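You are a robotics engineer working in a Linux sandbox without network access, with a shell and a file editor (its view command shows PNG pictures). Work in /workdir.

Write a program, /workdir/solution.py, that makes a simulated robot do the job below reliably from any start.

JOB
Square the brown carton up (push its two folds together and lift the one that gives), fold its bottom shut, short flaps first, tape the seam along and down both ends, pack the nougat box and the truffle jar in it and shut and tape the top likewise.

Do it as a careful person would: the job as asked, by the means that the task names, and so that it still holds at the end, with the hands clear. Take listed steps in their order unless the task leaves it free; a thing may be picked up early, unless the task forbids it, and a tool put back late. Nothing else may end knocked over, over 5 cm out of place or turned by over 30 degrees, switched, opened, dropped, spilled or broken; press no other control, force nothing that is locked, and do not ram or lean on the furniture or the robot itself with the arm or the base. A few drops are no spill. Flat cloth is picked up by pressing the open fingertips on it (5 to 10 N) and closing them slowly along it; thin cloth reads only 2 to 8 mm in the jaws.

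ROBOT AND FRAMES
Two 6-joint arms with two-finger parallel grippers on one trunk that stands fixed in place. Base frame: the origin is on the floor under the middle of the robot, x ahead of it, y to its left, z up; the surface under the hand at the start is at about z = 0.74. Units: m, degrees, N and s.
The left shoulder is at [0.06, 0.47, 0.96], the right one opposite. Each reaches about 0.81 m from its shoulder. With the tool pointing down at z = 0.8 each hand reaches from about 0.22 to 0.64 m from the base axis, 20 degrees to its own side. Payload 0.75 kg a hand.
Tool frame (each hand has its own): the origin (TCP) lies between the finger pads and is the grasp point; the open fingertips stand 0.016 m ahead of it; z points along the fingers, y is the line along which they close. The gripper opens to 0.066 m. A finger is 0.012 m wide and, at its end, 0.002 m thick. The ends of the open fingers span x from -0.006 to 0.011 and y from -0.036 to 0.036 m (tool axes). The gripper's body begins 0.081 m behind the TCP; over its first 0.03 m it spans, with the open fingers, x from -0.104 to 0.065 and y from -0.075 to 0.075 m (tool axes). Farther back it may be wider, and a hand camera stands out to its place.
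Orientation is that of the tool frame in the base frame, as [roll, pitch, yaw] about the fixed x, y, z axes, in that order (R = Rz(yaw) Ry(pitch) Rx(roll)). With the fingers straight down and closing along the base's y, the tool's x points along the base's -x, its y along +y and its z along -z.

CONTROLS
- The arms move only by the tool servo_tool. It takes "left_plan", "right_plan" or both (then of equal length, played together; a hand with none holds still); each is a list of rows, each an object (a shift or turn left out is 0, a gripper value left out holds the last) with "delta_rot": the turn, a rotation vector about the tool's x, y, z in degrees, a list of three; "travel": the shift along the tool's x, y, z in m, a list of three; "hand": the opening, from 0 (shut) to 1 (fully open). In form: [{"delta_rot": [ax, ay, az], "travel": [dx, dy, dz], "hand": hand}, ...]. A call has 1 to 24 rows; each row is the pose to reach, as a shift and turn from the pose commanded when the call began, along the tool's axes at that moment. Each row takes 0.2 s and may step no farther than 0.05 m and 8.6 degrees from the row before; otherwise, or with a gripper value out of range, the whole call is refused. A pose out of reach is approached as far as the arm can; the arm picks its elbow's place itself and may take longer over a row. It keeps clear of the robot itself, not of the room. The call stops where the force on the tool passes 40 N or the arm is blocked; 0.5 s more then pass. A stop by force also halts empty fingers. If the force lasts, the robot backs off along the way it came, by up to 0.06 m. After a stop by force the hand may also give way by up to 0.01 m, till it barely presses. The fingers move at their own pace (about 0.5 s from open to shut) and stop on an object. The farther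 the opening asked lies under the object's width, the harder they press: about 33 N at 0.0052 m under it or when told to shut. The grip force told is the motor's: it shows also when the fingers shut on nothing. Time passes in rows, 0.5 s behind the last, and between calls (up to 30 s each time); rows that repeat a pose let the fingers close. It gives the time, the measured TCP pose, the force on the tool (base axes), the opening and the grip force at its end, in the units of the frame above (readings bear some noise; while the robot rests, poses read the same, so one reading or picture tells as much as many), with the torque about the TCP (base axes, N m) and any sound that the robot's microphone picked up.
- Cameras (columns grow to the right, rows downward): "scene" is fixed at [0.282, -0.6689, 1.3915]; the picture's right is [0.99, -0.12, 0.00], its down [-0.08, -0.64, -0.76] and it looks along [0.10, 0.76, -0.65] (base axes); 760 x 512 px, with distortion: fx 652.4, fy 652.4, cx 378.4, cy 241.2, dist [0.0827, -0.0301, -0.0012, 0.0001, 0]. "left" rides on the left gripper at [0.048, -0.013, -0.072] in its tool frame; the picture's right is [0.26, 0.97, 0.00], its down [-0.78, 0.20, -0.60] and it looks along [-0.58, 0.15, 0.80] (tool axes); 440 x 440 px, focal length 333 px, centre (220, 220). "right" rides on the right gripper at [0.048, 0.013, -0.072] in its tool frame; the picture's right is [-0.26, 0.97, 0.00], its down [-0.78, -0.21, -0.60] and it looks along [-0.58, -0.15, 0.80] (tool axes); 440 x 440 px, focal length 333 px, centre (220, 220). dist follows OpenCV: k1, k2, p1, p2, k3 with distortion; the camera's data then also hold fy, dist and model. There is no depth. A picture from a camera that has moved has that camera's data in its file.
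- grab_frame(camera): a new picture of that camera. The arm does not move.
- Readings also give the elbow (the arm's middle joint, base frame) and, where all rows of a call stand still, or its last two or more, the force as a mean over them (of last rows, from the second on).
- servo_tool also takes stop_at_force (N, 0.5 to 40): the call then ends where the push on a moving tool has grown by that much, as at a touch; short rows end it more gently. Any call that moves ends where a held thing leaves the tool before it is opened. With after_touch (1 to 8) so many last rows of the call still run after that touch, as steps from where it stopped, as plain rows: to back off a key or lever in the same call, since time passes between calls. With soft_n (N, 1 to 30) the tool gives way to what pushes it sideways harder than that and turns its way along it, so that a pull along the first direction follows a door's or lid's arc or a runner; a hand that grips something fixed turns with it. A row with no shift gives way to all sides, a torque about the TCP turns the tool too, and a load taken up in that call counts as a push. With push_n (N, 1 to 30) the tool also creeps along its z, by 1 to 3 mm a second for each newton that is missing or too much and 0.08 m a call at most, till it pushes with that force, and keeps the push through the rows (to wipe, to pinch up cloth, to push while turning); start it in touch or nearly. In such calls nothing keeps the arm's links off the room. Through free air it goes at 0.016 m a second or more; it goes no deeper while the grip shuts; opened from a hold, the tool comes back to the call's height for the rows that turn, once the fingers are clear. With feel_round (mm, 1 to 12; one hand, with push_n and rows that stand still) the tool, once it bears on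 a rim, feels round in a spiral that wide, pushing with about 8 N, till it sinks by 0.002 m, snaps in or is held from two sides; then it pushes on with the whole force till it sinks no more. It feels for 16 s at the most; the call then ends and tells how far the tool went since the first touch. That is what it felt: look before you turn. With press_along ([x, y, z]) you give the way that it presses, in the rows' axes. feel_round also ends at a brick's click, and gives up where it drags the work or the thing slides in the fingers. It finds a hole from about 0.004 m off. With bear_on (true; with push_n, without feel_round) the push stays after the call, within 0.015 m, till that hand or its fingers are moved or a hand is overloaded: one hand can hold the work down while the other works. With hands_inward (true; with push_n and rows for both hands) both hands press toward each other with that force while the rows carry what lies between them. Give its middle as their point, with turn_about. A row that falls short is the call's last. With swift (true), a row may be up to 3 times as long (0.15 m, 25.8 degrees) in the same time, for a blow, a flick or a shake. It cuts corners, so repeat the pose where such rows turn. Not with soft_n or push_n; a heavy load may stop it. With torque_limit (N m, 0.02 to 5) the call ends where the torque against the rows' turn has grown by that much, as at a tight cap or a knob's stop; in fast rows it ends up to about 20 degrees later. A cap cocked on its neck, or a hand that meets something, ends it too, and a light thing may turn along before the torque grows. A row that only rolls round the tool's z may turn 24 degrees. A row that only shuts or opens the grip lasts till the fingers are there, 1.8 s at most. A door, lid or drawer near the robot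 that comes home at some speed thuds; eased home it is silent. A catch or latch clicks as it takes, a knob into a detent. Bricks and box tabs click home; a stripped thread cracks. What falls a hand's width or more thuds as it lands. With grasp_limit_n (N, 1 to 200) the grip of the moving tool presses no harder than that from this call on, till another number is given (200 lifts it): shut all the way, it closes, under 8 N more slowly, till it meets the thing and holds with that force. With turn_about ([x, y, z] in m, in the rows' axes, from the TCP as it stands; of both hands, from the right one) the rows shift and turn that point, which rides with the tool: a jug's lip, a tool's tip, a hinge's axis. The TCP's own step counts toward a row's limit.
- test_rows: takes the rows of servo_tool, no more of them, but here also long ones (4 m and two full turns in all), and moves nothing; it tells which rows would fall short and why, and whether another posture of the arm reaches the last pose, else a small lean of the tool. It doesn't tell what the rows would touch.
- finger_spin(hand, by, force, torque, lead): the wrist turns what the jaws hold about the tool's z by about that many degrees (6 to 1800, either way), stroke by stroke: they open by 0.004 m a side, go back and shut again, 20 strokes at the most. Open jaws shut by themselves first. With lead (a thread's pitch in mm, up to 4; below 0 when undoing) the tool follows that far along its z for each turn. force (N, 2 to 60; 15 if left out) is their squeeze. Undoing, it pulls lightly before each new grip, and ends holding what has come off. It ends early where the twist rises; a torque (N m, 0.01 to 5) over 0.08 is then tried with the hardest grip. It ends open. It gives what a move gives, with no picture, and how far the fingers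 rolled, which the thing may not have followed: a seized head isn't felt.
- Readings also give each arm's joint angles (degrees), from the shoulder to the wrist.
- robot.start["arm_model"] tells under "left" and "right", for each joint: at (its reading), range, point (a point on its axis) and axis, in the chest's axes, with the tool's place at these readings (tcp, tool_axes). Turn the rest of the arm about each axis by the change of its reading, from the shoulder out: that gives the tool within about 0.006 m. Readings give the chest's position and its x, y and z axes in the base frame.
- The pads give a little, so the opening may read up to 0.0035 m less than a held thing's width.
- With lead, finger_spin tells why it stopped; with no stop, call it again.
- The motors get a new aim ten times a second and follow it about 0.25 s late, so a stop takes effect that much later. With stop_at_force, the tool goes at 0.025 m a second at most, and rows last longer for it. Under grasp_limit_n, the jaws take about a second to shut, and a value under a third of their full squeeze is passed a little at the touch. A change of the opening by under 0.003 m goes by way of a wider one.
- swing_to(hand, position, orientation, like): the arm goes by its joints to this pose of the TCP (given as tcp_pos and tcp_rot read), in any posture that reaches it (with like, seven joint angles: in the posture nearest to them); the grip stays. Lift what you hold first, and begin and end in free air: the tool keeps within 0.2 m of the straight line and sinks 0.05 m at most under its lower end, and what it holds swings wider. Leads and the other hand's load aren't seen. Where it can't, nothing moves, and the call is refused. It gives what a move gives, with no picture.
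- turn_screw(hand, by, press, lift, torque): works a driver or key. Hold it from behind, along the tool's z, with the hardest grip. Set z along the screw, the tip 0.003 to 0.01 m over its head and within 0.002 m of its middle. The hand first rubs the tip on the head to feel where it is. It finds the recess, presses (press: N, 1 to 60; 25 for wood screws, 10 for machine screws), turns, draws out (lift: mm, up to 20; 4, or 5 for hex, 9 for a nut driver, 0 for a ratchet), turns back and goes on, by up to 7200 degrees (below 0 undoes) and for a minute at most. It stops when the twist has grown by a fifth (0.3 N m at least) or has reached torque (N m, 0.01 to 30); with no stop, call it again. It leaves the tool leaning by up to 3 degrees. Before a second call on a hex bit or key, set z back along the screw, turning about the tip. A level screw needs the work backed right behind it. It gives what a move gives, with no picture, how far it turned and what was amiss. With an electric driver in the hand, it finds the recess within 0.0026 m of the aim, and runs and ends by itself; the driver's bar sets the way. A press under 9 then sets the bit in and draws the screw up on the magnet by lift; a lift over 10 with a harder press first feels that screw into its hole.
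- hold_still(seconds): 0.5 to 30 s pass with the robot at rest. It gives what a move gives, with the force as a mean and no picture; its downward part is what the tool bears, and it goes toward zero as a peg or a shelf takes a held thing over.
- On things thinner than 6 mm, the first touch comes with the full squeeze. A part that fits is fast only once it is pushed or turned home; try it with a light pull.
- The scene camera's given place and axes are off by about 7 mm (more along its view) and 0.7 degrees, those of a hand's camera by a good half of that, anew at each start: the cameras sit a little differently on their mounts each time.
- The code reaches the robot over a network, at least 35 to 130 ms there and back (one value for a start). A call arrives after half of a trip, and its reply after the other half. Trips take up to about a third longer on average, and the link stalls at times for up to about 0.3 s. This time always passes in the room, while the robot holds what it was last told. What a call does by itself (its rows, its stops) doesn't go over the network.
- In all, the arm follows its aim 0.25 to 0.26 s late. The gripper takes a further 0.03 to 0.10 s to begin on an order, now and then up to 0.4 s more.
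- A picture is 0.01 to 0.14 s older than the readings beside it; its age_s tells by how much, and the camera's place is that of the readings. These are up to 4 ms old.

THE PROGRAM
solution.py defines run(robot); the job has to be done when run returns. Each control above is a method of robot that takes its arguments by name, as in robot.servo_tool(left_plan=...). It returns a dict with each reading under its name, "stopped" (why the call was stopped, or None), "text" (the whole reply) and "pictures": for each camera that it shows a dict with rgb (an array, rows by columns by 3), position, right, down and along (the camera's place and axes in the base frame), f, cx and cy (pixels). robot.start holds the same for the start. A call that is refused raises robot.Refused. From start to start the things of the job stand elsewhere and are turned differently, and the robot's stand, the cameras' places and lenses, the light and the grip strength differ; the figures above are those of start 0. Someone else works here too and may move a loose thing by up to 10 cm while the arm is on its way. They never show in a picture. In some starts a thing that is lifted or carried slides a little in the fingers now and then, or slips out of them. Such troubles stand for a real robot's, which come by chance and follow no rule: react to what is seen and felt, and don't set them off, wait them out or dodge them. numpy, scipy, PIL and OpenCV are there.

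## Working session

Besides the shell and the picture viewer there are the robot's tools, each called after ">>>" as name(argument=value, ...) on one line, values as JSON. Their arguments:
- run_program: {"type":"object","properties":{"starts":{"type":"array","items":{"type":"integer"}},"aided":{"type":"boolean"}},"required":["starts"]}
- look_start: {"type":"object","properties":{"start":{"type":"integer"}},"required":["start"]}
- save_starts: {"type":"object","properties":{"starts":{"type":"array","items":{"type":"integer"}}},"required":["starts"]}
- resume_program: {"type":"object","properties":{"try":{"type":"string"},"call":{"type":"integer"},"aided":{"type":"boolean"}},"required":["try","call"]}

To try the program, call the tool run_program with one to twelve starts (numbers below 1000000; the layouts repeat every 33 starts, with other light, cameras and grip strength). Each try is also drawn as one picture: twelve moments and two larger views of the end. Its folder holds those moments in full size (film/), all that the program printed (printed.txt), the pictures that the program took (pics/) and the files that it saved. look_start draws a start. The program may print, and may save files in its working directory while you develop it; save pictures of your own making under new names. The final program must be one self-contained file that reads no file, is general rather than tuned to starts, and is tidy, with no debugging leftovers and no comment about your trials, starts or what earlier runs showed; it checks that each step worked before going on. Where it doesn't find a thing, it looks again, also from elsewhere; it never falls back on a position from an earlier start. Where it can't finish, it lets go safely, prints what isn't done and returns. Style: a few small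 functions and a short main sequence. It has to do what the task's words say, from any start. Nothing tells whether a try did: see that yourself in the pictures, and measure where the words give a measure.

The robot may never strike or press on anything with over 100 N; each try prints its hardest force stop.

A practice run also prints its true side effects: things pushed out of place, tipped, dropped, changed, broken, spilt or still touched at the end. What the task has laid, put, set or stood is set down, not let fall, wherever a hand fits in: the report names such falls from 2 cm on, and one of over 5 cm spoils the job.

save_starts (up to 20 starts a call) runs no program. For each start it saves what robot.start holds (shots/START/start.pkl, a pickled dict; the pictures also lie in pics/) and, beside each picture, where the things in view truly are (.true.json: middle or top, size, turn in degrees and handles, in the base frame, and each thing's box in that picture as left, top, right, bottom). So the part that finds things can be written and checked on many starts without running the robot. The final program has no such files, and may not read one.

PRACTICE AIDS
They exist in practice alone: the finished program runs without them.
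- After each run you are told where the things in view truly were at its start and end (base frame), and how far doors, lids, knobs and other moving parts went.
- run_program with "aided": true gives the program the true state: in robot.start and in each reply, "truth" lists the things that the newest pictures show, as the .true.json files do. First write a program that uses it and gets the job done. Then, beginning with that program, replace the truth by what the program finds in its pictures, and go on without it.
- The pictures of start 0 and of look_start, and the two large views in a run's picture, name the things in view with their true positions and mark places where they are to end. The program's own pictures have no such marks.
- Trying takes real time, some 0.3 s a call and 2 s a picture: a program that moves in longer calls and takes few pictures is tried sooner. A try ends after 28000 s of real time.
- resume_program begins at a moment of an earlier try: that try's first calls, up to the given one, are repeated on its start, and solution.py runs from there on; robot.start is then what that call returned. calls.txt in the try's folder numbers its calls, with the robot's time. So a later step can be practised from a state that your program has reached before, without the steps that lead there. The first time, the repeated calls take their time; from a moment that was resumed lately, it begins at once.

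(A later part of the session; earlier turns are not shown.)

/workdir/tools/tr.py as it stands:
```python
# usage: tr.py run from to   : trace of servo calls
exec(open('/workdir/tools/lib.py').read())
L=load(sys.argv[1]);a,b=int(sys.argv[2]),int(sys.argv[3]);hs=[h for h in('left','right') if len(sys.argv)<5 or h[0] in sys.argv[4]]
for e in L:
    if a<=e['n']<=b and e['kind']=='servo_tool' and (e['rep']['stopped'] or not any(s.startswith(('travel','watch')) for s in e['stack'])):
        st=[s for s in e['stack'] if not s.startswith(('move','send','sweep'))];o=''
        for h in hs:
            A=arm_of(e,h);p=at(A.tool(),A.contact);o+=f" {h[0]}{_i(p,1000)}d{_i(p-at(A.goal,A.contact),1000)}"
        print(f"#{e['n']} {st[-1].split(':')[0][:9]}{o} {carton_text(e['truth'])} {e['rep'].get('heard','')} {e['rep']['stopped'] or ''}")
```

```bash
cd /workdir && cat part/6_seeing.py part/7_items.py
```

```text
# ---------------------------------------------------------------- finding and calibrating

def viewpoints(rig, arm, target, nearest=0.3):
    """Varied tool poses, in reach and in free air, from which the hand's camera sees a point."""
    farthest = 0.44 if rig.site is None else 0.6
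    for R in Rotation.random(20000, rig.dice).as_matrix():
        T = arm.facing(target, R, nearest * rig.dice.uniform(1, 1.4))
        steep = (T @ arm.mount)[2, 2] < -0.62 and T[2, 3] > TABLE + 0.19
        if steep and 0.2 < T[0, 3] < farthest and arm.ease([T]) > 12 and rig.room(arm, [T])[0] > 0.06:
            yield T


def with_best_flaps(views, state):
    """The carton's state with each upper flap at the angle that suits the pictures best."""
    for i in range(UPPER, len(state)):
        trials = [np.r_[state[:i], angle, state[i + 1:]] for angle in (state[i], *range(-90, 91, 15))]
        state = max(trials, key=lambda trial: agreement(views, carton_parts(trial))
                    - 0.004 * (trial[i] != state[i]))
    return state


def find(rig, shape, arms):
    """Where a thing is, seen from where these hands are or, failing that, from elsewhere."""
    guess = rig.things[shape]
    for stray in (0, 0.05, 0.1, 0.1, 0.15, None):
        views = rig.look(arms)
        state, score = locate(views, shape, guess, rig.parts(but=shape) * (shape != CARTON))
        if shape == CARTON and state[ROLL] == 0:
            state, score = locate(views, shape, with_best_flaps(views, state))
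        if score > 0.8:
            rig.things[shape] = state
            return state
        for arm in arms if stray is not None else ():
            target = middle_of(shape.parts(guess)) + rot(Z, rig.dice.uniform(0, 360)) @ X * stray
            rig.travel(arm, next(viewpoints(rig, arm, target), arm.home))
    raise Trouble(f"the {shape.name} is not to be seen as it should be")


def watch(rig, shape, arms):
    """Find a thing from above and from each hand's own side."""
    target = middle_of(shape.parts(rig.things[shape]))
    for arm in arms:
        poses = [arm.facing(target, lean(unit([-back, arm.side, 0]), tilt), 0.39)
                 for tilt, back in product((15, 25, 5), (0.2, 1, 5))]
        free = (T for T in poses if arm.ease([T]) > 5 and rig.room(arm, [T])[0] > 0.04)
        rig.travel(arm, next(free, arm.home))
    rig.grip(arms, OPEN)
    return find(rig, shape, arms)


def recheck(rig, shape, arms, play=0.012):
    """A last look before the hands close in, since someone may have moved the thing."""
    before, goal = on_table(rig.things[shape]), arms[0].goal
    now = on_table(find(rig, shape, arms))
    if any(apart(before, now) > [play, 12]) or arms[0].goal is not goal:
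        raise Trouble(f"the {shape.name} is no longer where it was")


def fingertips(views):
    """The pixels of the open fingers' near corners: the tips of what is dark in every view."""
    dark = np.uint8(np.mean([view.colours == DARK for view in views], axis=0) > 0.7)
    fingers = sorted(patches(dark)[:2], key=lambda patch: patch[:, 0].mean())
    return np.array([patch[np.argmax(patch @ [inward, -1])]
                     for patch, inward in zip(fingers, (0.5, -0.5))])


def adjust(rig, views, states):
    """Fit both arms' joint offsets and camera mounts so that all views show the same carton."""
    matches = [match(view, flat_parts(state), 3) for view, state in zip(views, states)]
    tips = {arm: fingertips([view for view in views if view.arm is arm]) for arm in rig.arms}
    corners = np.array([[0.008, -0.0342, 0.016], [0.008, 0.0342, 0.016]])

    def residuals(x):
        rig.things[FLAT] = np.r_[states[0][:3] + x[:3] * FLAT.spread[:3], 0, 0, 0]
        for arm, own in zip(rig.arms, x[3:].reshape(2, 12)):
            arm.offsets = own[:6] * [2, 1, 1, 4, 3, 5]
            arm.mount = MOUNTS[arm.name] @ pose(0.004 * own[6:9], rot(own[9:], 0.3))
        parts, errors = flat_parts(rig.things[FLAT]), []
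        for view, matched in zip(views, matches):
            view.place()
            errors += [misfit(view, parts, matched),
                       (view.pixels(at(view.tool, corners)) - tips[view.arm]).ravel() / 2]
        return np.concatenate(errors)

    residuals(solve(residuals, np.zeros(27), 1.5, 7))


def calibrate(rig):
    """Picture the flat carton from many sides and learn each arm's errors; gives the views."""
    loose = FLAT._replace(spread=(0.03, 0.03, 10, 5, 5, 0.02))
    views, states, state = [], [], np.array([0.4, 0, -90, 0, 0, 0])
    for arm in rig.arms:
        rig.travel(arm, arm.facing(on_table(state)[:3, 3], lean(arm.side * Y, 0), 0.42))
        state = locate(rig.look([arm]), loose, state * [1, 1, 1, 0, 0, 0])[0]
        poses = list(islice(viewpoints(rig, arm, on_table(state)[:3, 3]), 12))
        while poses:
            poses.sort(key=lambda T: -np.abs(arm.joints(T) - arm.joints(arm.goal)).max())
            rig.travel(arm, poses.pop())
            view, = rig.look([arm])
            seen, score = locate([view], loose, state * [1, 1, 1, 0, 0, 0])
            if score > 0.9:
                views, states, state = views + [view], states + [seen], seen
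        rig.travel(arm, arm.home)
        if sum(view.arm is arm for view in views) < 8:
            raise Trouble("the flat carton is not to be seen")
    adjust(rig, views, states)
    rig.relax()
    if min(agreement([view], flat_parts(rig.things[FLAT])) for view in views) < 0.92:
        raise Trouble("the views of the flat carton disagree")
    return views


def slot_contrast(views, state):
    """The usual contrast where the dark slots between the flat carton's upper flaps should be."""
    across = at(on_table(state, 0.01), np.linspace([[-0.036, -0.09, 0], [-0.036, 0.09, 0]],
                                                   [[-0.024, -0.09, 0], [-0.024, 0.09, 0]], 13))
    lines = [cv2.remap(view.rgb, np.float32(view.pixels(across)), None, cv2.INTER_LINEAR)
             for view in views]
    return np.median(np.ptp(lines, axis=1))


def is_table(rig, points):
    """Which of these points the first pictures show to be bare table."""
    return sum(view.colour(view.pixels(points)) == BLUE for view in rig.overview) > 0


def survey(rig):
    """Calibrate, find the four things and choose the place to work at."""
    rig.things = {}
    for arm in rig.arms:
        rig.travel(arm, arm.home)
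    rig.overview = calibrate(rig)
    flat = rig.things[FLAT]
    flat[2] += max((0, 180), key=lambda turn: slot_contrast(rig.overview, flat[:3] + turn * Z))
    for x, y in ((0.36, 0.25), (0.52, 0.3), (0.5, 0.55), (0.38, 0.55)):
        for arm in rig.arms:
            target = np.array([x, arm.side * y, TABLE]) + rig.dice.uniform(-0.02, 0.02, 3)
            rig.travel(arm, arm.facing(target, lean(-X, 0), 0.42))
        rig.overview += rig.look(rig.arms)
    for shape in (GUN, NOUGAT, JAR):
        rig.things[shape], score = locate(rig.overview, shape, np.zeros(len(shape.spread)), rig.parts())
        if score < 0.6:
            raise Trouble(f"the {shape.name} is not to be seen")
    rig.gun_home = rig.things[GUN]
    choose_site(rig)


def choose_site(rig):
    """Work as near as the table's front edge allows, and keep off what stands at its back."""
    depths = np.arange(0.15, 0.8, 0.005)
    lines = [np.linspace([x, -0.15, TABLE], [x, 0.15, TABLE], 7) for x in depths]
    free = [all(is_table(rig, line) | (distances(line, rig.parts()) < 0.02)) for line in lines]
    bounds = np.r_[0, depths[~np.array(free)], 1]
    beyond = np.searchsorted(bounds, rig.things[FLAT][0])
    rig.site = np.array([max(0.36, bounds[beyond - 1] + 0.09), -0.02])
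    rig.furniture.append(block(pose([bounds[beyond], 0, TABLE], rot(Y, 30)), 0.15 * (X + Z),
                               [0.15, 0.3, 0.17]))


# ---------------------------------------------------------------- taking and setting down

# Where a thing is gripped, its width there, its weight, and balls that fill it.
Grip = namedtuple("Grip", "point width weight balls")
GRIPS = {NOUGAT: Grip(0.027 * Z, 0.05, 1.5, [[x, 0, 0.02, 0.028] for x in (0, -0.045, 0.045)]),
         JAR: Grip(0.056 * Z, 0.05, 1.5, [[0, 0, 0.03, 0.035]]),
         GUN: Grip(np.array([-0.19, 0.034, 0.029]), 0.022, 3,
                   [[-0.11, 0.055, 0.029, 0.06], [-0.01, 0.01, 0.029, 0.03]])}


def arm_for(rig, shape):
    return rig.left if rig.things[shape][1] > 0 else rig.right


def close_on(rig, arm, shape, grip):
    """Grip a thing; the grip is the tool's pose in the thing's frame on the table."""
    rig.grip([arm], OPEN)
    rig.travel(arm, on_table(rig.things[shape], 0.06) @ grip)
    recheck(rig, shape, [arm])
    rig.move({arm: [on_table(rig.things[shape], height) @ grip for height in (0.04, 0)]}, 0.06)
    rig.grip([arm], 0)
    if abs(arm.gap - GRIPS[shape].width) > 0.006:
        raise Trouble(f"the fingers missed the {shape.name}")


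def lift(rig, arm, shape, grip, height):
    balls = np.array(GRIPS[shape].balls)
    balls[:, :3] = at(np.linalg.inv(grip), balls[:, :3])
    arm.hold((shape, rig.things.pop(shape), grip), GRIPS[shape].weight, balls)
    rig.move({arm: [moved(arm.goal, height * Z)]}, 0.08)


def set_down(rig, arm, place, T, height=0.1):
    """Lower what the hand holds onto its place, where the tool has the pose T, and let go."""
    shape = arm.held[0]
    rig.travel(arm, moved(T, height * Z))
    rig.move({arm: [moved(T, 0.01 * Z)]})
    arm.weight = 0
    rig.move({arm: [(T, -Z)]}, 0.03)
    let_go(rig, arm, shape, place, height)


def let_go(rig, arm, shape, place, height):
    arm.hold(None)
    rig.things[shape] = place
    rig.grip([arm], min(OPEN, GRIPS[shape].width + 0.011))
    rig.move({arm: [moved(arm.goal, height * Z)]})


def free_place(rig, arm, shape, turns):
    """The nearest place on bare table where a thing is out of the way of the work."""
    now = rig.things[shape]
    others, flat = rig.parts(but=shape), flat_parts(rig.things[FLAT])
    work = [block(on_table([*rig.site, 0]), 0, [0.2, 0.36, 0.1])]

    def merit(state):
        points = np.vstack([at(part.frame, [X + Y, X - Y, Y - X, -X - Y]) for part in shape.parts(state)])
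        points[:, 2] = TABLE
        around = np.vstack([points + 0.02 * d for d in (X, -X, Y, -Y)])
        bare = is_table(rig, around) | (distances(around, rig.parts()) < 0.05)
        reach = np.linalg.norm((at(on_table(state), GRIPS[shape].point) - arm.shoulder)[:2])
        return min(distances(points, work).min() - 0.02, distances(points, flat).min() - 0.1,
                   distances(points, others).min() - 0.08, 0.13 - abs(reach - 0.38),
                   bare.mean() - 1) - 0.02 * np.linalg.norm(state[:2] - now[:2])

    grid = product(np.arange(0.24, 0.7, 0.03), arm.side * np.arange(0.33, 0.75, 0.03), turns)
    return max([np.r_[spot, now[3:]] for spot in grid] + [now] * (shape != GUN), key=merit)


def put_aside(rig, shape):
    arm = arm_for(rig, shape)
    state = watch(rig, shape, [arm])
    place = free_place(rig, arm, shape, [0])
    if place is not state:
        turns = range(0, 360, max(shape.period, 45))
        grips = [pose(GRIPS[shape].point, rot(Z, turn) @ lean(X, 0)) for turn in turns]
        _, _, first, last = rig.choose(
            (arm, [on_table(state) @ a, on_table(place) @ b], a, b) for a, b in product(grips, grips))
        close_on(rig, arm, shape, first)
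        lift(rig, arm, shape, first, 0.1)
        set_down(rig, arm, place, on_table(place) @ last)
        find(rig, shape, [arm])


def slide_gun(rig, place):
    arm, grip = rig.right, pose(GRIPS[GUN].point, lean(-X, 10))
    watch(rig, GUN, [arm])
    close_on(rig, arm, GUN, grip)
    rig.move({arm: [(arm.goal, Z), (on_table(place) @ grip, Z), on_table(place) @ grip]}, 0.05)
    let_go(rig, arm, GUN, place, 0.1)
    if any(apart(on_table(watch(rig, GUN, [arm])), on_table(place)) > [0.03, 8]):
        raise Trouble("the tape gun did not come to its place")


def pack(rig, shape):
    """Set a thing into the half of the carton that is farther from its hand."""
    arm = arm_for(rig, shape)
    carton = watch(rig, CARTON, rig.arms)
    state = watch(rig, shape, [arm])
    aside, turn, roll = (0.027, 180, 8) if shape == NOUGAT else (0.033, 90, 0)
    T = on_table(carton)
    place = np.r_[at(T, -arm.side * aside * Y)[:2], carton[2] + arm.side * turn, 0.006]
    grips = [pose(GRIPS[shape].point, rot(Z, turn) @ lean(X, 12))
             for turn in range(0, 360, max(shape.period, 45))]
    grip = rig.choose((arm, [on_table(state) @ grip], grip) for grip in grips)[2]
    close_on(rig, arm, shape, grip)
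    lift(rig, arm, shape, grip, 0.12)
    rig.travel(rig.other(arm), rig.other(arm).home)
    set_down(rig, arm, place, on_table(place) @ pose(GRIPS[shape].point, rot(X, arm.side * roll) @ lean(X, 12)), 0.17)


def tidy_up(rig):
    slide_gun(rig, rig.gun_home)
    for arm in rig.arms:
        rig.travel(arm, arm.home)


def ready_gun(rig):
    slide_gun(rig, free_place(rig, rig.right, GUN, [-20]))
```

```bash
cd /workdir && cat part/8_carton.py part/9_tape.py part/9z_main.py
```

```text
# ---------------------------------------------------------------- squaring the carton up

def at_edge(arm, state, across, tilt, forward=0):
    """The shut fingertips against a fold of the flat carton or, across, against its flaps.

    Gives the tool's pose and the direction away from the carton.
    """
    out = on_table(state)[:3, int(across)]
    out = out * arm.side * np.sign(out[1])
    along = arm.side * np.cross(Z, out)
    edge = on_table(state)[:3, 3] + (0.1225 if across else 0.171) * out
    R = rot(Y, forward) @ rot(along, arm.side * tilt) @ lean(along, 0)
    return placing(FINGERTIP, edge, R), out


def flank(rig, edges):
    """Set the fingertips down beside two edges; gives how high each hand feels the table to be."""
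    beside = {arm: moved(T, 0.015 * out) for arm, (T, out) in edges.items()}
    for arm, T in beside.items():
        rig.travel(arm, moved(T, 0.06 * Z))
    recheck(rig, FLAT, rig.arms, 0.007)
    rig.grip(rig.arms, 0)
    rig.move({arm: [moved(T, 0.008 * Z), (T, -5 * Z)] for arm, T in beside.items()}, 0.04)
    return {arm: at(arm.tool(), FINGERTIP)[2] - TABLE for arm in rig.arms}


def line_up(rig):
    """Slide the flat carton between both hands to the work place, its giving fold to the right."""
    for _ in range(6):
        state = watch(rig, FLAT, rig.arms)
        miss = np.r_[rig.site - state[:2], np.clip(wrap(-90 - state[2]), -50, 50), 0, 0, 0]
        if np.linalg.norm(miss[:2]) < 0.025 and abs(miss[2]) < 5:
            return
        across = abs(sin(state[2] + miss[2] / 2)) < 0.7
        edges = {}
        for arm in rig.arms:
            options = [[at_edge(arm, stage, across, *angles) for stage in np.linspace(state, state + miss, 9)]
                       for angles in product((10, 20, 30, 0), (0, -12, 20, 35))]
            edges[arm] = rig.choose((arm, [T for T, _ in way], way) for way in options)[2]
        felt = flank(rig, {arm: way[0] for arm, way in edges.items()})
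        rig.move({arm: [(moved(T, (felt[arm] + 0.002) * Z), -4 * out) for T, out in [(arm.goal, 0 * Z)] + way]
                  for arm, way in edges.items()}, 0.05)
        rig.things[FLAT] = state + miss
        rig.move({arm: [arm.goal] + [moved(arm.goal, 0.015 * way[-1][1] + rise * Z) for rise in (0.002, 0.08)]
                  for arm, way in edges.items()})
    raise Trouble("the flat carton does not come to the work place")


def fold_ways(rig, felt, wall, floor, force):
    """Waypoints at the two folds, with the right wall and the lower one raised by these angles."""
    tilt = np.interp(wall + floor, [18, 70, 100, 130], [30, 48, 48, 65])
    (left, out), (right, _) = [at_edge(arm, rig.things[FLAT], False, tilt) for arm in rig.arms]
    slide = -0.3 * WIDTH * max(0, cos(18) - cos(wall)) * out
    left = moved(left, slide + LENGTH * ((cos(floor) - 1) * out + sin(floor) * Z))
    right = moved(right, slide + WIDTH * ((1 - cos(wall)) * out + sin(wall) * Z))
    push = force * unit(right[:3, 3] - left[:3, 3])
    return {rig.left: (moved(left, (felt[rig.left] + 0.0007) * Z), push),
            rig.right: (moved(right, (felt[rig.right] + 0.005) * Z), -push)}


def square(rig):
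    """Push the folds together, lift the one that gives, and bend past square so that it stays."""
    line_up(rig)
    edges = {arm: at_edge(arm, rig.things[FLAT], False, 30) for arm in rig.arms}
    ways, out = partial(fold_ways, rig, flank(rig, edges)), edges[rig.left][1]
    rig.move({arm: [moved(T, 0.01 * arm.side * out)] for arm, (T, _) in ways(0, 0, 0).items()})
    rig.sweep(ways, (0, 0, 0), (0, 0, 12), (20, 0, 10), (40, 0, 4), (100, 0, 3), speed=0.04)
    rig.sweep(ways, (100, 0, 3), (93, 10, 2), (90, 50, 2), (90, 30, 1), (90, 0, 0))
    rig.move({arm: [moved(arm.goal, 0.04 * arm.side * out + 0.004 * Z)] for arm in rig.arms}, 0.03)
    rig.move({arm: [moved(arm.goal, 0.04 * arm.side * out + 0.08 * Z)] for arm in rig.arms})
    flat = rig.things.pop(FLAT)
    rig.things[CARTON] = np.r_[flat[:2] + 0.02 * out[:2], flat[2], 90, 82, np.zeros(5)]
    watch(rig, CARTON, rig.arms)


def lead(rig, heading_to):
    """Pinch a long flap and by it stand the carton upright on the work place."""
    state = watch(rig, CARTON, rig.arms)
    goal = np.r_[rig.site, state[2] + wrap(heading_to - state[2], 180), 0, state[CORNER:]]
    shares = np.linspace(0, 1, 13)
    stages = [moved(carton_pose(state + s * (goal - state)), 0.008 * sin(180 * s) * Z) for s in shares]

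    def path(wall, end, tilt, roll, bend):
        crease = wall.middle + wall.height * Z
        pinch = pose(0.057 * Z + 0.02 * end, lean(end, tilt) @ rot(Z, roll))
        held = [T @ pose(crease, rot(wall.along, bend * (1 - s) ** 2)) @ pinch
                for s, T in zip(shares, stages)]
        first = pose(at(stages[0], crease + pinch[:3, 3]), held[0][:3, :3])
        return [moved(first, 0.04 * stages[0][:3, 2]), first, *held, moved(held[-1], 0.05 * Z)]

    arm, way = rig.choose(product(rig.arms, [path(*option) for option in product(
        walls(state[CORNER])[::2], (X, -X), (0, 20, 35), (0, 180), (0, state[ROLL] / 4))]))
    rig.travel(arm, way[0])
    rig.grip([arm], 0.04)
    rig.move({arm: way[1:3]}, 0.06)
    rig.grip([arm], 0)
    rig.move({arm: way[3:-1]}, 0.08)
    rig.grip([arm], 0.04)
    rig.things[CARTON] = goal
    rig.move({arm: way[-1:]})


def stand_up(rig):
    lead(rig, -90)
    watch(rig, CARTON, rig.arms)


def turn_for_taping(rig):
    lead(rig, -22)


def turn_over(rig):
    """Hold the carton between both hands by its long walls and turn it upside down."""
    state = watch(rig, CARTON, rig.arms)
    shift = np.r_[rig.site - state[:2], 0]
    stages = [moved(carton_pose(state, -angle), shift * angle / 180) for angle in range(0, 181, 10)]

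    def path(arm, sense, roll):
        out = arm.side * Y
        turn = [T @ placing(FINGERTIP, (WIDTH / 2 + BOARD) * out, rot(Y, roll) @ axes(-out, sense * Z)
                            @ rot(Y, -25 * sense * T[2, 2])) for T in stages]
        away = stages[0][:3, :3] @ out
        return ([moved(turn[0], 0.04 * away + 0.06 * Z), moved(turn[0], 0.02 * away), turn[0]]
                + [moved(T, 0.015 * Z) for T in turn]
                + [turn[-1], moved(turn[-1], 0.03 * away), moved(turn[-1], 0.05 * away + 0.06 * Z)])

    paths = dict(rig.choose((arm, path(arm, *option)) for option in product((1, -1), range(-20, 21, 10)))
                 for arm in rig.arms)
    for arm, way in paths.items():
        rig.travel(arm, way[0])
    rig.grip(rig.arms, 0.046)
    rig.move({arm: way[1:3] for arm, way in paths.items()}, 0.06)
    rig.move({arm: [(T, -6 * arm.side * stages[0][:3, 1]) for T in way[2:-2]] for arm, way in paths.items()})
    rig.move({arm: way[-3:] for arm, way in paths.items()}, 0.06)
    rig.things[CARTON] = np.r_[rig.site, state[2], 0, 180 - state[CORNER], 90, np.zeros(4)]
    watch(rig, CARTON, rig.arms)


# ---------------------------------------------------------------- flaps

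# A flap's place in the carton's state, the middle of its crease and its wall's outward normal.
Hinge = namedtuple("Hinge", "index middle out")


def hinges(rig, state, first):
    """For each hand one of the long flaps (first is 0) or of the short ones (first is 1)."""
    T = carton_pose(state)
    pair = [Hinge(UPPER + i, at(T, wall.middle + wall.height * Z), T[:3, :3] @ wall.out)
            for i, wall in enumerate(walls(state[CORNER]))][first::2]
    return dict(zip(rig.arms, sorted(pair, key=lambda hinge: -hinge.out[1])))


def flap_ways(flaps, turns, angle, radius, force, off=BOARD):
    """Waypoints with the fingertips on the flaps, so far from the crease and off the middle plane."""
    ways = {}
    for arm, hinge in flaps.items():
        normal = cos(angle) * hinge.out + sin(angle) * Z
        spot = hinge.middle + radius * (cos(angle) * Z - sin(angle) * hinge.out) + off * normal
        edge = -0.006 * np.clip(3 * np.sign(off) * normal @ turns[arm][:, 0], -1, 1)
        ways[arm] = placing(FINGERTIP + edge * X, spot, turns[arm]), -force * normal
    return ways


def come_to(rig, ways):
    """Bring the hands down onto these waypoints from above."""
    for arm, (T, _) in ways.items():
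        rig.travel(arm, moved(T, 0.03 * Z - 0.03 * T[:3, 2]))
    rig.move({arm: [way] for arm, way in ways.items()})


def check_flaps(rig, flaps, least, most):
    rig.move({arm: [moved(arm.goal, 0.04 * Z - 0.04 * arm.goal[:3, 2])] for arm in rig.arms})
    state = watch(rig, CARTON, rig.arms)
    if not all(least < state[hinge.index] < most for hinge in flaps.values()):
        raise Trouble("a flap does not stay where it was folded")


def fold_short_flaps(rig):
    """Fold them in and well past shut, so that they spring back to about level."""
    state = watch(rig, CARTON, rig.arms)
    flaps = hinges(rig, state, 1)
    turns = {arm: lean(hinge.out, 32) for arm, hinge in flaps.items()}
    far = flaps[rig.right].out
    if far[0] > 0.5:  # too far to lean outward: reach in from the side with shut fingers
        turns[rig.right] = lean(np.cross(far, Z), 30) @ rot(X, -10)
        rig.grip([rig.right], 0)
    ways = partial(flap_ways, flaps, turns)
    come_to(rig, ways(0, 0.055, 0, 0.025))
    rig.sweep(ways, (0, 0.055, 0, 0.025), (0, 0.052, 0, BOARD))
    rig.sweep(ways, (0, 0.052, 0), (50, 0.052, 3), (115, 0.052, 3), (40, 0.052, 0), (50, 0.028, 0),
              (100, 0.028, 4), (138, 0.028, 7))
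    rig.wait(6)
    rig.sweep(ways, (138, 0.028, 7), (100, 0.028, 2), (70, 0.028, 0))
    state[UPPER + 1::2] = 83
    check_flaps(rig, flaps, 55, 120)


def fold_long_flaps(rig):
    """Fold them shut and crease them; they spring back about half way."""
    state = watch(rig, CARTON, rig.arms)
    flaps = hinges(rig, state, 0)
    ways = partial(flap_ways, flaps, {arm: lean(hinge.out, 60) for arm, hinge in flaps.items()})
    start = state[UPPER::2].min() - 20
    under = ways(start, 0.055, 0)
    come_to(rig, {arm: (moved(T, 0.035 * flaps[arm].out), push) for arm, (T, push) in under.items()})
    rig.move({arm: [way] for arm, way in under.items()})
    angles = [start] + [angle for angle in range(0, 91, 15) if angle > start]
    rig.sweep(ways, *[(angle, 0.055, np.clip(angle / 10, 0, 4)) for angle in angles])
    rig.wait(4)
    rig.sweep(ways, (90, 0.055, 4), (70, 0.055, 0), (30, 0.055, 0))
    state[UPPER::2] = 48
    check_flaps(rig, flaps, 33, 100)


def spread_flaps(rig):
    """Bend the long flaps outward to let the hands in."""
    state = watch(rig, CARTON, rig.arms)
    flaps = hinges(rig, state, 0)
    turns = {arm: lean(hinge.out, 35) @ rot(Z, 180 * (arm is rig.left)) for arm, hinge in flaps.items()}
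    ways = partial(flap_ways, flaps, turns)
    come_to(rig, ways(0, 0.095, 0, -0.028))
    rig.sweep(ways, (0, 0.095, 0, -0.028), (0, 0.058, 0, -0.028), (-30, 0.055, -2, -BOARD),
              (-110, 0.055, -4, -BOARD))
    rig.wait(4)
    rig.sweep(ways, (-110, 0.055, -4, -BOARD), (-90, 0.055, 0, -BOARD), (-30, 0.055, 0, -BOARD))
    state[UPPER::2] = -62
    check_flaps(rig, flaps, -100, -45)


# ---------------------------------------------------------------- taping

ROLLER, TAIL = 0.012, 0.045  # the roller's radius; how far the tape goes down each end


def gun_grip(state):
    """The tool's pose in the gun's frame: its place, and its turns about x, y and z."""
    return pose(state[:3], rot([state[3], 0, state[5]]) @ lean(X, -state[4]))


def grip_seen(rig):
    """How the gun hangs in the right hand, by that hand's camera."""
    view, = rig.look([rig.right])
    held = Shape("held gun", lambda state: gun_parts(view.tool @ np.linalg.inv(gun_grip(state))),
                 (0.02, 0.001, 0.01, 1, 10, 1), 0)
    guesses = [np.array([along, 0.034, 0, 0, droop, 0])
               for along, droop in product(np.arange(-0.24, -0.17, 0.01), range(15, 60, 5))]
    state = fit([view], held, max(guesses, key=lambda guess: agreement([view], held.parts(guess))))
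    if agreement([view], held.parts(state)) < 0.7:
        raise Trouble("the tape gun does not sit in the hand")
    return state


def take_gun(rig):
    arm, grip = rig.right, pose(GRIPS[GUN].point, lean(X, -15))
    watch(rig, GUN, [arm])
    close_on(rig, arm, GUN, grip)
    lift(rig, arm, GUN, pose(GRIPS[GUN].point, lean(X, -50)), 0.19)


def lay_gun_down(rig):
    """Set the drooping roller on the table, then lower the handle round it."""
    arm, state = rig.right, grip_seen(rig)
    place, foot = arm.held[1], np.array([ROLLER, 0, -0.029])
    path = [on_table(place, 0.029) @ pose(foot + rot(Y, droop) @ (state[:3] - foot), lean(X, -18))
            for droop in np.linspace(state[4] - 18, 0, 6)]
    rig.travel(arm, moved(path[0], 0.06 * Z))
    rig.move({arm: path[:1]}, 0.06)
    arm.weight = 0
    rig.move({arm: path[1:]}, 0.05)
    let_go(rig, arm, GUN, place, 0.1)


def pressing(top, out, aside, tilt, height, force):
    """A waypoint with the open fingertips over the carton's top, so far from its middle."""
    return top @ placing(FINGERTIP + 0.008 * X, aside * out + height * Z, lean(out, tilt)), -force * Z


def hold_shut(rig, top):
    """Press both long flaps down at the near end, a finger on each."""
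    arm = rig.left
    rig.grip([arm], OPEN)
    come_to(rig, {arm: pressing(top, -X, 0.065, 55, 0.06, 0)})
    for angle in range(50, 91, 10):
        arm.opening = WIDTH + BOARD - 0.108 * sin(angle)
        rig.move({arm: [pressing(top, -X, 0.065, 55, 0.054 * cos(angle), 0.3 * (angle - 40))]}, 0.04)


def hold_aside(rig, top):
    """Leave the seam free and hold the carton down beside it."""
    arm = rig.left
    rig.move({arm: [moved(arm.goal, 0.05 * Z)]})
    rig.grip([arm], OPEN)
    come_to(rig, {arm: pressing(top, Y, 0.058, 50, 0.02, 0)})
    rig.move({arm: [pressing(top, Y, 0.058, 50, 0, force) for force in (0, 15)]}, 0.04)


def draw_tape(rig, top):
    """Roll the tape up the far end, along the seam and down the near end, and cut it there."""
    arm, grip = rig.right, gun_grip(grip_seen(rig))
    end = LENGTH / 2 + BOARD + ROLLER

    def ways(x, z, slope, push_x=0, push_z=0):
        gun = top @ pose([x, 0, z], rot(Y, slope) @ rot(X, 90))
        return {arm: (gun @ grip, top[:3, :3] @ [push_x, 0, push_z])}

    rig.travel(arm, moved(ways(end + 0.03, -TAIL, 85)[arm][0], -0.1 * top[:3, 1]))
    grip = gun_grip(grip_seen(rig))
    arm.contact = np.linalg.inv(grip)[:3, 3]
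    hold_shut(rig, top)
    rig.move({arm: [ways(end + 0.025, -TAIL, 92)[arm]]})
    rig.sweep(ways, (end + 0.025, -TAIL, 92, 0, 0), (end, -TAIL, 95, 0, 0), (end, -TAIL, 95, -4, 0),
              (end, 0, 95, -4, 1), (end - 0.004, 0.016, 93, -1, 1), (0.09, 0.018, 80, 0, 0),
              (0.08, ROLLER, 72, 0, -5), (0.02, ROLLER, 70, -1, -6), speed=0.04)
    hold_aside(rig, top)
    rig.sweep(ways, (0.02, ROLLER, 70, -1, -6), (-0.04, ROLLER, 55, -1, -6), (-0.098, ROLLER, 38, -1, -6),
              (-end - 0.004, ROLLER, 35, -1, 0), (-end - 0.003, -0.006, 35, 0, -1), (-end, -0.012, 35, 4, -1),
              (-end, -TAIL, 38, 4, -1), (-end, -TAIL, 56, 4, 0), (-end - 0.03, -TAIL, 56, 0, 0), speed=0.04)
    arm.contact = FINGERTIP
    rig.move({arm: [ways(-end - 0.03, 0.06, 56)[arm]]})
    rig.move({rig.left: [moved(rig.left.goal, 0.08 * Z + 0.04 * top[:3, 1])]})


def tape(rig):
    state = watch(rig, CARTON, rig.arms)
    take_gun(rig)
    draw_tape(rig, carton_pose(state) @ pose(0.052 * Z))
    state[UPPER:] = 90
    rig.travel(rig.left, rig.left.home)
    lay_gun_down(rig)
    state = watch(rig, CARTON, rig.arms)
    for arm, hinge in hinges(rig, state, 1).items():
        poses = islice(viewpoints(rig, arm, hinge.middle, 0.2), 60)
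        rig.travel(arm, max(poses, key=lambda T: unit((T @ arm.mount)[:3, 3] - hinge.middle) @ hinge.out))
        rig.look([arm])


# ---------------------------------------------------------------- the job

TRIES = 4
STEPS = [("finding the things", survey), ("moving the tape gun aside", ready_gun),
         ("moving the truffle jar aside", partial(put_aside, shape=JAR)),
         ("moving the nougat box aside", partial(put_aside, shape=NOUGAT)), ("lining up", line_up),
         ("squaring the carton", square), ("standing it up", stand_up),
         ("folding the short bottom flaps", fold_short_flaps), ("turning the carton", turn_for_taping),
         ("folding the long bottom flaps", fold_long_flaps), ("taping the bottom", tape),
         ("turning the carton over", turn_over), ("spreading the long flaps", spread_flaps),
         ("packing the nougat box", partial(pack, shape=NOUGAT)),
         ("packing the truffle jar", partial(pack, shape=JAR)),
         ("folding the short top flaps", fold_short_flaps),
         ("folding the long top flaps", fold_long_flaps), ("taping the top", tape),
         ("putting the tape gun back", tidy_up)]


def back_off(rig):
    """Take the hands off the work and put back what they hold."""
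    rig.relax()
    for arm in rig.arms:
        arm.contact = FINGERTIP
        if not arm.held:
            rig.grip([arm], min(OPEN, arm.gap + 0.012))
        rig.move({arm: [moved(arm.goal, 0.03 * Z - 0.04 * arm.goal[:3, 2])]}, 0.05)
    for arm in rig.arms:
        if arm.held and arm.held[0] == GUN:
            lay_gun_down(rig)
        elif arm.held:
            set_down(rig, arm, arm.held[1], on_table(arm.held[1]) @ arm.held[2])
        rig.travel(arm, arm.home)


def attempt(rig, name, step):
    for count in range(TRIES):
        try:
            if count:
                back_off(rig)
            step(rig)
            return True
        except (Trouble, rig.robot.Refused) as trouble:
            print(f"While {name}: {trouble}.")
    return False


def run(robot):
    rig = Rig(robot)
    for i, (name, step) in enumerate(STEPS):
        if not attempt(rig, name, step):
            print("Not done:", ", ".join(name for name, _ in STEPS[i:]))
            break
```

```bash
cd /workdir && cat tools/o.sh; tools/o.sh 052_start26 . 40 | cut -c1-220
```

```text
#!/bin/bash
# usage: o.sh [run] [grep pattern] [tail]
cd /workdir; r=${1:-$(ls runs | tail -1 | cut -d_ -f1)}; [ "$r" = . ] && r=$(ls runs | tail -1 | cut -d_ -f1)
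for d in runs/$r*; do echo "== $d"; grep -E "${2:-.}" $d/out.txt | tail -${3:-40} | cut -c1-230; done; date +%T
== runs/052_start26
#114 nougat box [506 251] [33 0] s=0.96 (4s) | err [-2 0] yaw -147.0 tilt 0 z 0.757
#114 truffle jar [360 -264] [-10 0] s=0.94 (6s) | err [-3 0] yaw -54.0 tilt 0 z 0.776
DONE 0 finding the things call=115 t=246 C?
site [ 0.36 -0.02] back 0.7299038105676664 [array([ 0.2,  0.3, -0.2, -0.1,  1.2, -1.8]), array([ 0.2,  0.4, -0.5, -0.3,  0.9,  0.3])]
#119 tape gun [636 -439] [10] s=0.86 (1s) | err [-3 2] yaw 10.0 tilt 0 z 0.769
#123 tape gun [635 -441] [10] s=0.91 (0s) | err [-4 1] yaw 10.0 tilt 0 z 0.769
#133 tape gun [631 -565] [-19] s=0.83 (1s) | err [-1 3] yaw -19.0 tilt 0 z 0.769
DONE 1 moving the tape gun aside call=134 t=284 C?
#138 truffle jar [362 -264] [-10 0] s=0.93 (0s) | err [-1 0] yaw -54.0 tilt 0 z 0.776
#142 truffle jar [362 -264] [-10 0] s=0.96 (0s) | err [-1 0] yaw -54.0 tilt 0 z 0.776
#154 truffle jar [360 -570] [0 0] s=0.96 (0s) | err [-2 1] yaw 136.0 tilt 0 z 0.776
DONE 2 moving the truffle jar aside call=155 t=324 C?
#159 nougat box [505 252] [33 0] s=0.97 (0s) | err [-3 1] yaw -147.0 tilt 0 z 0.757
#163 nougat box [506 253] [33 0] s=0.99 (0s) | err [-2 2] yaw -147.0 tilt 0 z 0.757
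#174 nougat box [510 391] [0 0] s=0.97 (0s) | err [-4 1] yaw 0.0 tilt 0 z 0.757
DONE 3 moving the nougat box aside call=175 t=359 C[455 -50 745] h-90 up90 a2 B[0 ? ? 0] T[0 ? ? 0]
#181 flat carton [453 -49] [-90 0 0 0] s=0.99 (1s) | C[455 -50 746] h-90 up90 a2 B[0 ? 0 0] T[0 0 0 0]
#186 flat carton [452 -51] [-90 0 0 0] s=0.99 (1s) | C[455 -50 746] h-90 up90 a2 B[0 ? 0 0] T[0 0 0 0]
#196 flat carton [365 -19] [-90 0 0 0] s=0.99 (0s) | C[368 -18 746] h-90 up90 a2 B[0 ? 0 0] T[0 0 0 0]
DONE 4 lining up call=197 t=410 C[368 -18 746] h-90 up90 a2 B[0 ? 0 0] T[0 0 0 0]
#203 flat carton [365 -19] [-90 0 0 0] s=0.99 (1s) | C[368 -18 746] h-90 up90 a2 B[0 ? 0 0] T[0 0 0 0]
#208 flat carton [365 -19] [-89 0 0 0] s=0.99 (1s) | C[368 -18 746] h-90 up90 a2 B[0 ? 0 0] T[0 0 0 0]
#240 carton [364 0] [-89 90 84 0 0 0 -2 -1] s=0.99 (1s) | C[366 -1 813] h-89 up90 a84 B[0 0 0 0] T[? 0 0 0]
DONE 5 squaring the carton call=241 t=475 C[366 -1 813] h-89 up90 a84 B[0 0 0 0] T[? 0 0 0]
#247 carton [364 0] [-89 90 84 0 2 0 -1 -1] s=0.99 (1s) | C[366 -1 813] h-89 up90 a84 B[0 0 0 0] T[? 0 0 0]
#260 carton [361 -14] [-90 0 79 0 -1 1 2 -1] s=0.97 (1s) | C[363 -15 861] h-90 up0 a79 B[0 0 1 0] T[1 0 0 0]
#260 carton [361 -14] [-90 0 79 0 -1 1 2 -1] s=0.97 (1s) | C[363 -15 861] h-90 up0 a79 B[0 0 1 0] T[1 0 0 0]
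DONE 6 standing it up call=261 t=516 C[363 -15 861] h-90 up0 a79 B[0 0 1 0] T[1 0 0 0]
#267 carton [362 -15] [-90 0 79 0 -1 1 2 -1] s=0.97 (1s) | C[363 -15 861] h-90 up0 a79 B[0 0 1 0] T[1 0 0 0]
#267 carton [362 -15] [-90 0 79 0 -1 1 2 -1] s=0.97 (1s) | C[363 -15 861] h-90 up0 a79 B[0 0 1 0] T[1 0 0 0]
#287 carton [333 5] [-43 0 58 0 0 90 -2 82] s=0.93 (5s) | C[336 4 861] h-43 up0 a58 B[0 0 -1 1] T[-1 0 0 0]
#287 carton [333 5] [-43 0 58 0 0 0 -2 3] s=0.98 (1s) | C[336 4 861] h-43 up0 a58 B[0 0 -1 1] T[-1 0 0 0]
While folding the short bottom flaps: a flap does not stay where it was folded.
#301 carton [333 4] [-43 0 58 0 -1 1 0 3] s=0.98 (0s) | C[336 4 861] h-43 up0 a58 B[0 0 -1 1] T[-1 0 0 0]
#301 carton [333 4] [-43 0 58 0 -1 2 0 3] s=0.98 (1s) | C[336 4 861] h-43 up0 a58 B[0 0 -1 1] T[-1 0 0 0]
#321 carton [330 13] [-20 0 54 0 -1 83 2 83] s=0.93 (0s) | C[332 14 861] h-19 up0 a54 B[0 0 0 0] T[1 0 0 1]
#321 carton [330 13] [-19 0 54 0 -2 0 2 0] s=0.98 (0s) | C[332 14 861] h-19 up0 a54 B[0 0 0 0] T[1 0 0 1]
While folding the short bottom flaps: a flap does not stay where it was folded.
FAILED folding the short bottom flaps
END 322 C[332 14 861] h-19 up0 a54 B[0 0 0 0] T[1 0 0 1]
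14:43:08
```

```bash
cd /workdir && OMP_NUM_THREADS=1 python tools/tr.py 052_start26 266 288 2>&1 | cut -c1-250; cat exp/e8.py | head -120
```

```text
#270 come_to l[368 116 960]d[-1 -1 -1] r[354 -146 961]d[-1 -1 1] C[363 -15 861] h-90 up0 a79 B[0 0 1 0] T[1 0 0 0]  
#271 fold_shor l[364 96 958]d[0 1 0] r[360 -125 957]d[1 -1 -1] C[363 -15 861] h-90 up0 a79 B[0 0 1 0] T[1 0 0 0]  
#272 fold_shor l[353 52 941]d[-3 0 -2] r[368 -83 941]d[0 -2 -2] C[336 -12 861] h-47 up0 a40 B[-1 1 -1 3] T[0 0 0 0]  
#273 fold_shor l[351 30 912]d[0 -5 19] r[379 -63 906]d[8 1 14] C[332 -9 861] h-33 up0 a23 B[-1 1 -1 2] T[-3 0 -2 0]  
#274 fold_shor l[357 61 946]d[0 0 -2] r[366 -90 946]d[0 1 -1] C[332 -8 884] h-43 up3 a49 B[-1 1 -1 2] T[-1 0 -1 0]  
#275 fold_shor l[358 69 927]d[-1 0 0] r[364 -98 928]d[0 1 1] C[331 -7 861] h-43 up0 a55 B[-1 0 -1 1] T[0 0 -1 0]  
#276 fold_shor l[357 56 912]d[1 2 2] r[370 -88 908]d[3 -4 -2] C[331 -9 861] h-40 up0 a45 B[-1 0 -1 2] T[0 0 -2 0]  
#277 fold_shor l[359 57 911]d[2 -4 19] r[372 -87 907]d[6 3 14] C[332 -8 861] h-40 up0 a44 B[-1 0 -1 2] T[-2 0 -1 0]  
#279 fold_shor l[357 57 915]d[2 3 5] r[367 -87 908]d[0 -4 -1] C[330 -8 862] h-42 up1 a45 B[-1 0 -1 2] T[-1 0 0 0]  
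#280 fold_shor l[357 60 922]d[0 1 -1] r[366 -89 922]d[0 -1 -1] C[331 -11 866] h-42 up4 a48 B[-1 0 -1 2] T[-1 0 0 0]  
#281 check_fla l[360 80 997]d[-1 0 0] r[363 -110 998]d[1 -1 1] C[336 4 861] h-43 up0 a58 B[0 0 -1 1] T[-1 0 0 0]  
def tumble(b, goal, F=6, gamma=45, e0=55):
    C, a = truepose(b); W = walls(a); R = C[:3, :3]
    il = int(np.argmax([(R @ w[2])[1] for w in W])); P = {}
    k = unit(R @ (W[il][0] - W[(il + 2) % 4][0])); fwd = np.cross(k, Z)
    for h, i in (('left', il), ('right', (il + 2) % 4)):
        n = R @ W[i][2]; e = rot(k, e0) @ -fwd; e = unit(e - n * (e @ n))
        Rt = aim(-n * np.cos(np.radians(gamma)) - e * np.sin(np.radians(gamma)), n)
        P[h] = tip(pt(C, W[i][0]) + 0.0015 * n, Rt, (-0.006, 0, 0.016))
    sg = {'left': 1, 'right': -1}
    for h in P: go(b, h, sh(P[h], sg[h] * k * 0.03 + 0.08 * Z))
    b.move(grip={'left': .7, 'right': .7}, **{h: sh(P[h], sg[h] * k * 0.03) for h in P})
    b.move(v=0.04, **{h: ld(b, h, P[h], -sg[h] * k * F) for h in P}); b.show('pressed'); state(b); b.grab('scene')
    paths = {h: [] for h in P}; c0 = C[:3, 3]
    corners = np.array([m + s * e * (0.1, 0.07)[i % 2] + z * Z * (hh + 0.071) for i, (m, e, n, hh) in enumerate(W) for s in (-1, 1) for z in (-1, 1)]) @ R.T
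    for s, lift in [(0, .02)] + [(s, .025) for s in np.linspace(.1, 1, 10)] + [(1, 0)]:
        Q = rot(k, 90 * s); c = c0 + s * (np.r_[goal, 0] - c0); c[2] = TABLE - (corners @ Q.T)[:, 2].min() + lift
        for h in P: paths[h].append(ld(b, h, sh(about(c0, Q) @ P[h], c - c0), -sg[h] * k * F))
    for i, j in ((0, 1), (1, 6), (6, 11), (11, 12)):
        b.move(v=0.08, w=25, **{h: paths[h][i:j] for h in P}); state(b, f'turn {j}'); b.show('')
        if j in (6, 12): b.grab('scene')
    b.move(v=0.05, **{h: sh(b.cmd[h], sg[h] * k * 0.05) for h in P}); state(b, 'released')
    b.move(**{h: sh(b.cmd[h], sg[h] * k * 0.03 + 0.15 * Z) for h in P}); b.grab('scene'); state(b, 'clear')
def run(robot):
    b = Bot(robot)
    try:
        restore(b, '014_start26', 7); b.grab('scene')
        r0 = (b.read('right') @ [0, 0, .016, 1])[:3]; l0 = (b.read('left') @ [0, 0, .016, 1])[:3]
        def arc(rho, phi, F):
            r, r1, p = np.radians([rho, 100.5, phi]); t = np.interp(phi, [0, 40], [48, 65])
            R = r0 + 0.14 * np.array([0, np.cos(r1) - np.cos(r), np.sin(r) - np.sin(r1)]); L = l0 + 0.2 * np.array([0, np.cos(p) - 1, np.sin(p)])
            d = unit(L - R)
            return ld(b, 'left', tip(L, rot(X, -t) @ DOWN), -F * d), ld(b, 'right', tip(R, rot(X, t) @ DOWN), F * d)
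        a0 = (100, 0, 3)
        for a in ((93, 10, 2), (90, 30, 2), (90, 54, 2), (90, 30, 1), (90, 10, 0), (90, 0, 0)):
            P = [arc(*x) for x in np.linspace(a0, a, 6)[1:]]; a0 = a
            b.move(left=[p[0] for p in P], right=[p[1] for p in P], v=0.05); state(b, f'cmd {a}')
            if a[1] == 54: b.grab('scene'); b.show('')
        b.move(left=sh(b.cmd['left'], [0, .03, .005]), right=sh(b.cmd['right'], [0, -.05, .0]), v=.03); state(b)
        b.move(left=sh(b.cmd['left'], [0, .05, .15]), right=sh(b.cmd['right'], [0, -.05, .1])); b.grab('scene'); state(b)
        print(truepose(b))
        tumble(b, [0.42, 0.0], gamma=38)
    except ValueError: pass
    finally:
        b.save()
```

View /workdir/runs/052_start26/film.png

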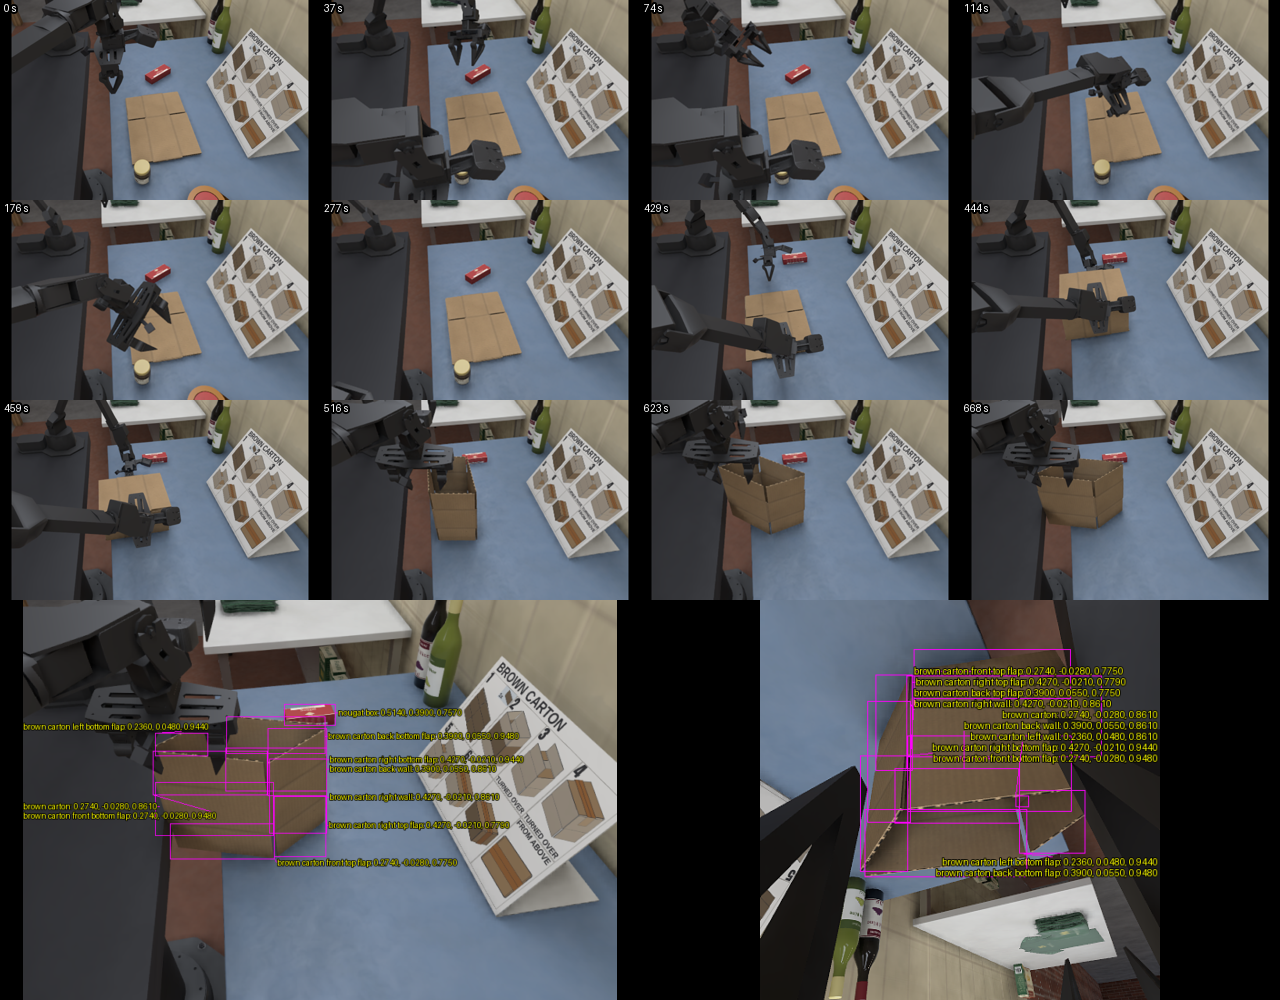

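```bash
cd /workdir && grep -n "def " exp/lib1.py && grep -n -A32 "def fold" exp/lib1.py | head -90; grep -l "short\|fold(" exp/*.py
```

```text
1:def inhand(b):
5:def gs(b, c, s, tag=''):
9:def longflaps(b, f0=0):
19:def takegun(b):
25:def tape(b, H):
28:    def seq(*rows):
45:def putgun(b, yaw=-7):
53:def tumble(b, goal, F=6, gamma=45, e0=45):
75:def flip(b, goal, F=6):
77:    def plan(h, o):
92:def flare(b):
94:    def P(h, f, F=0, r=.055, off=-.003):
```

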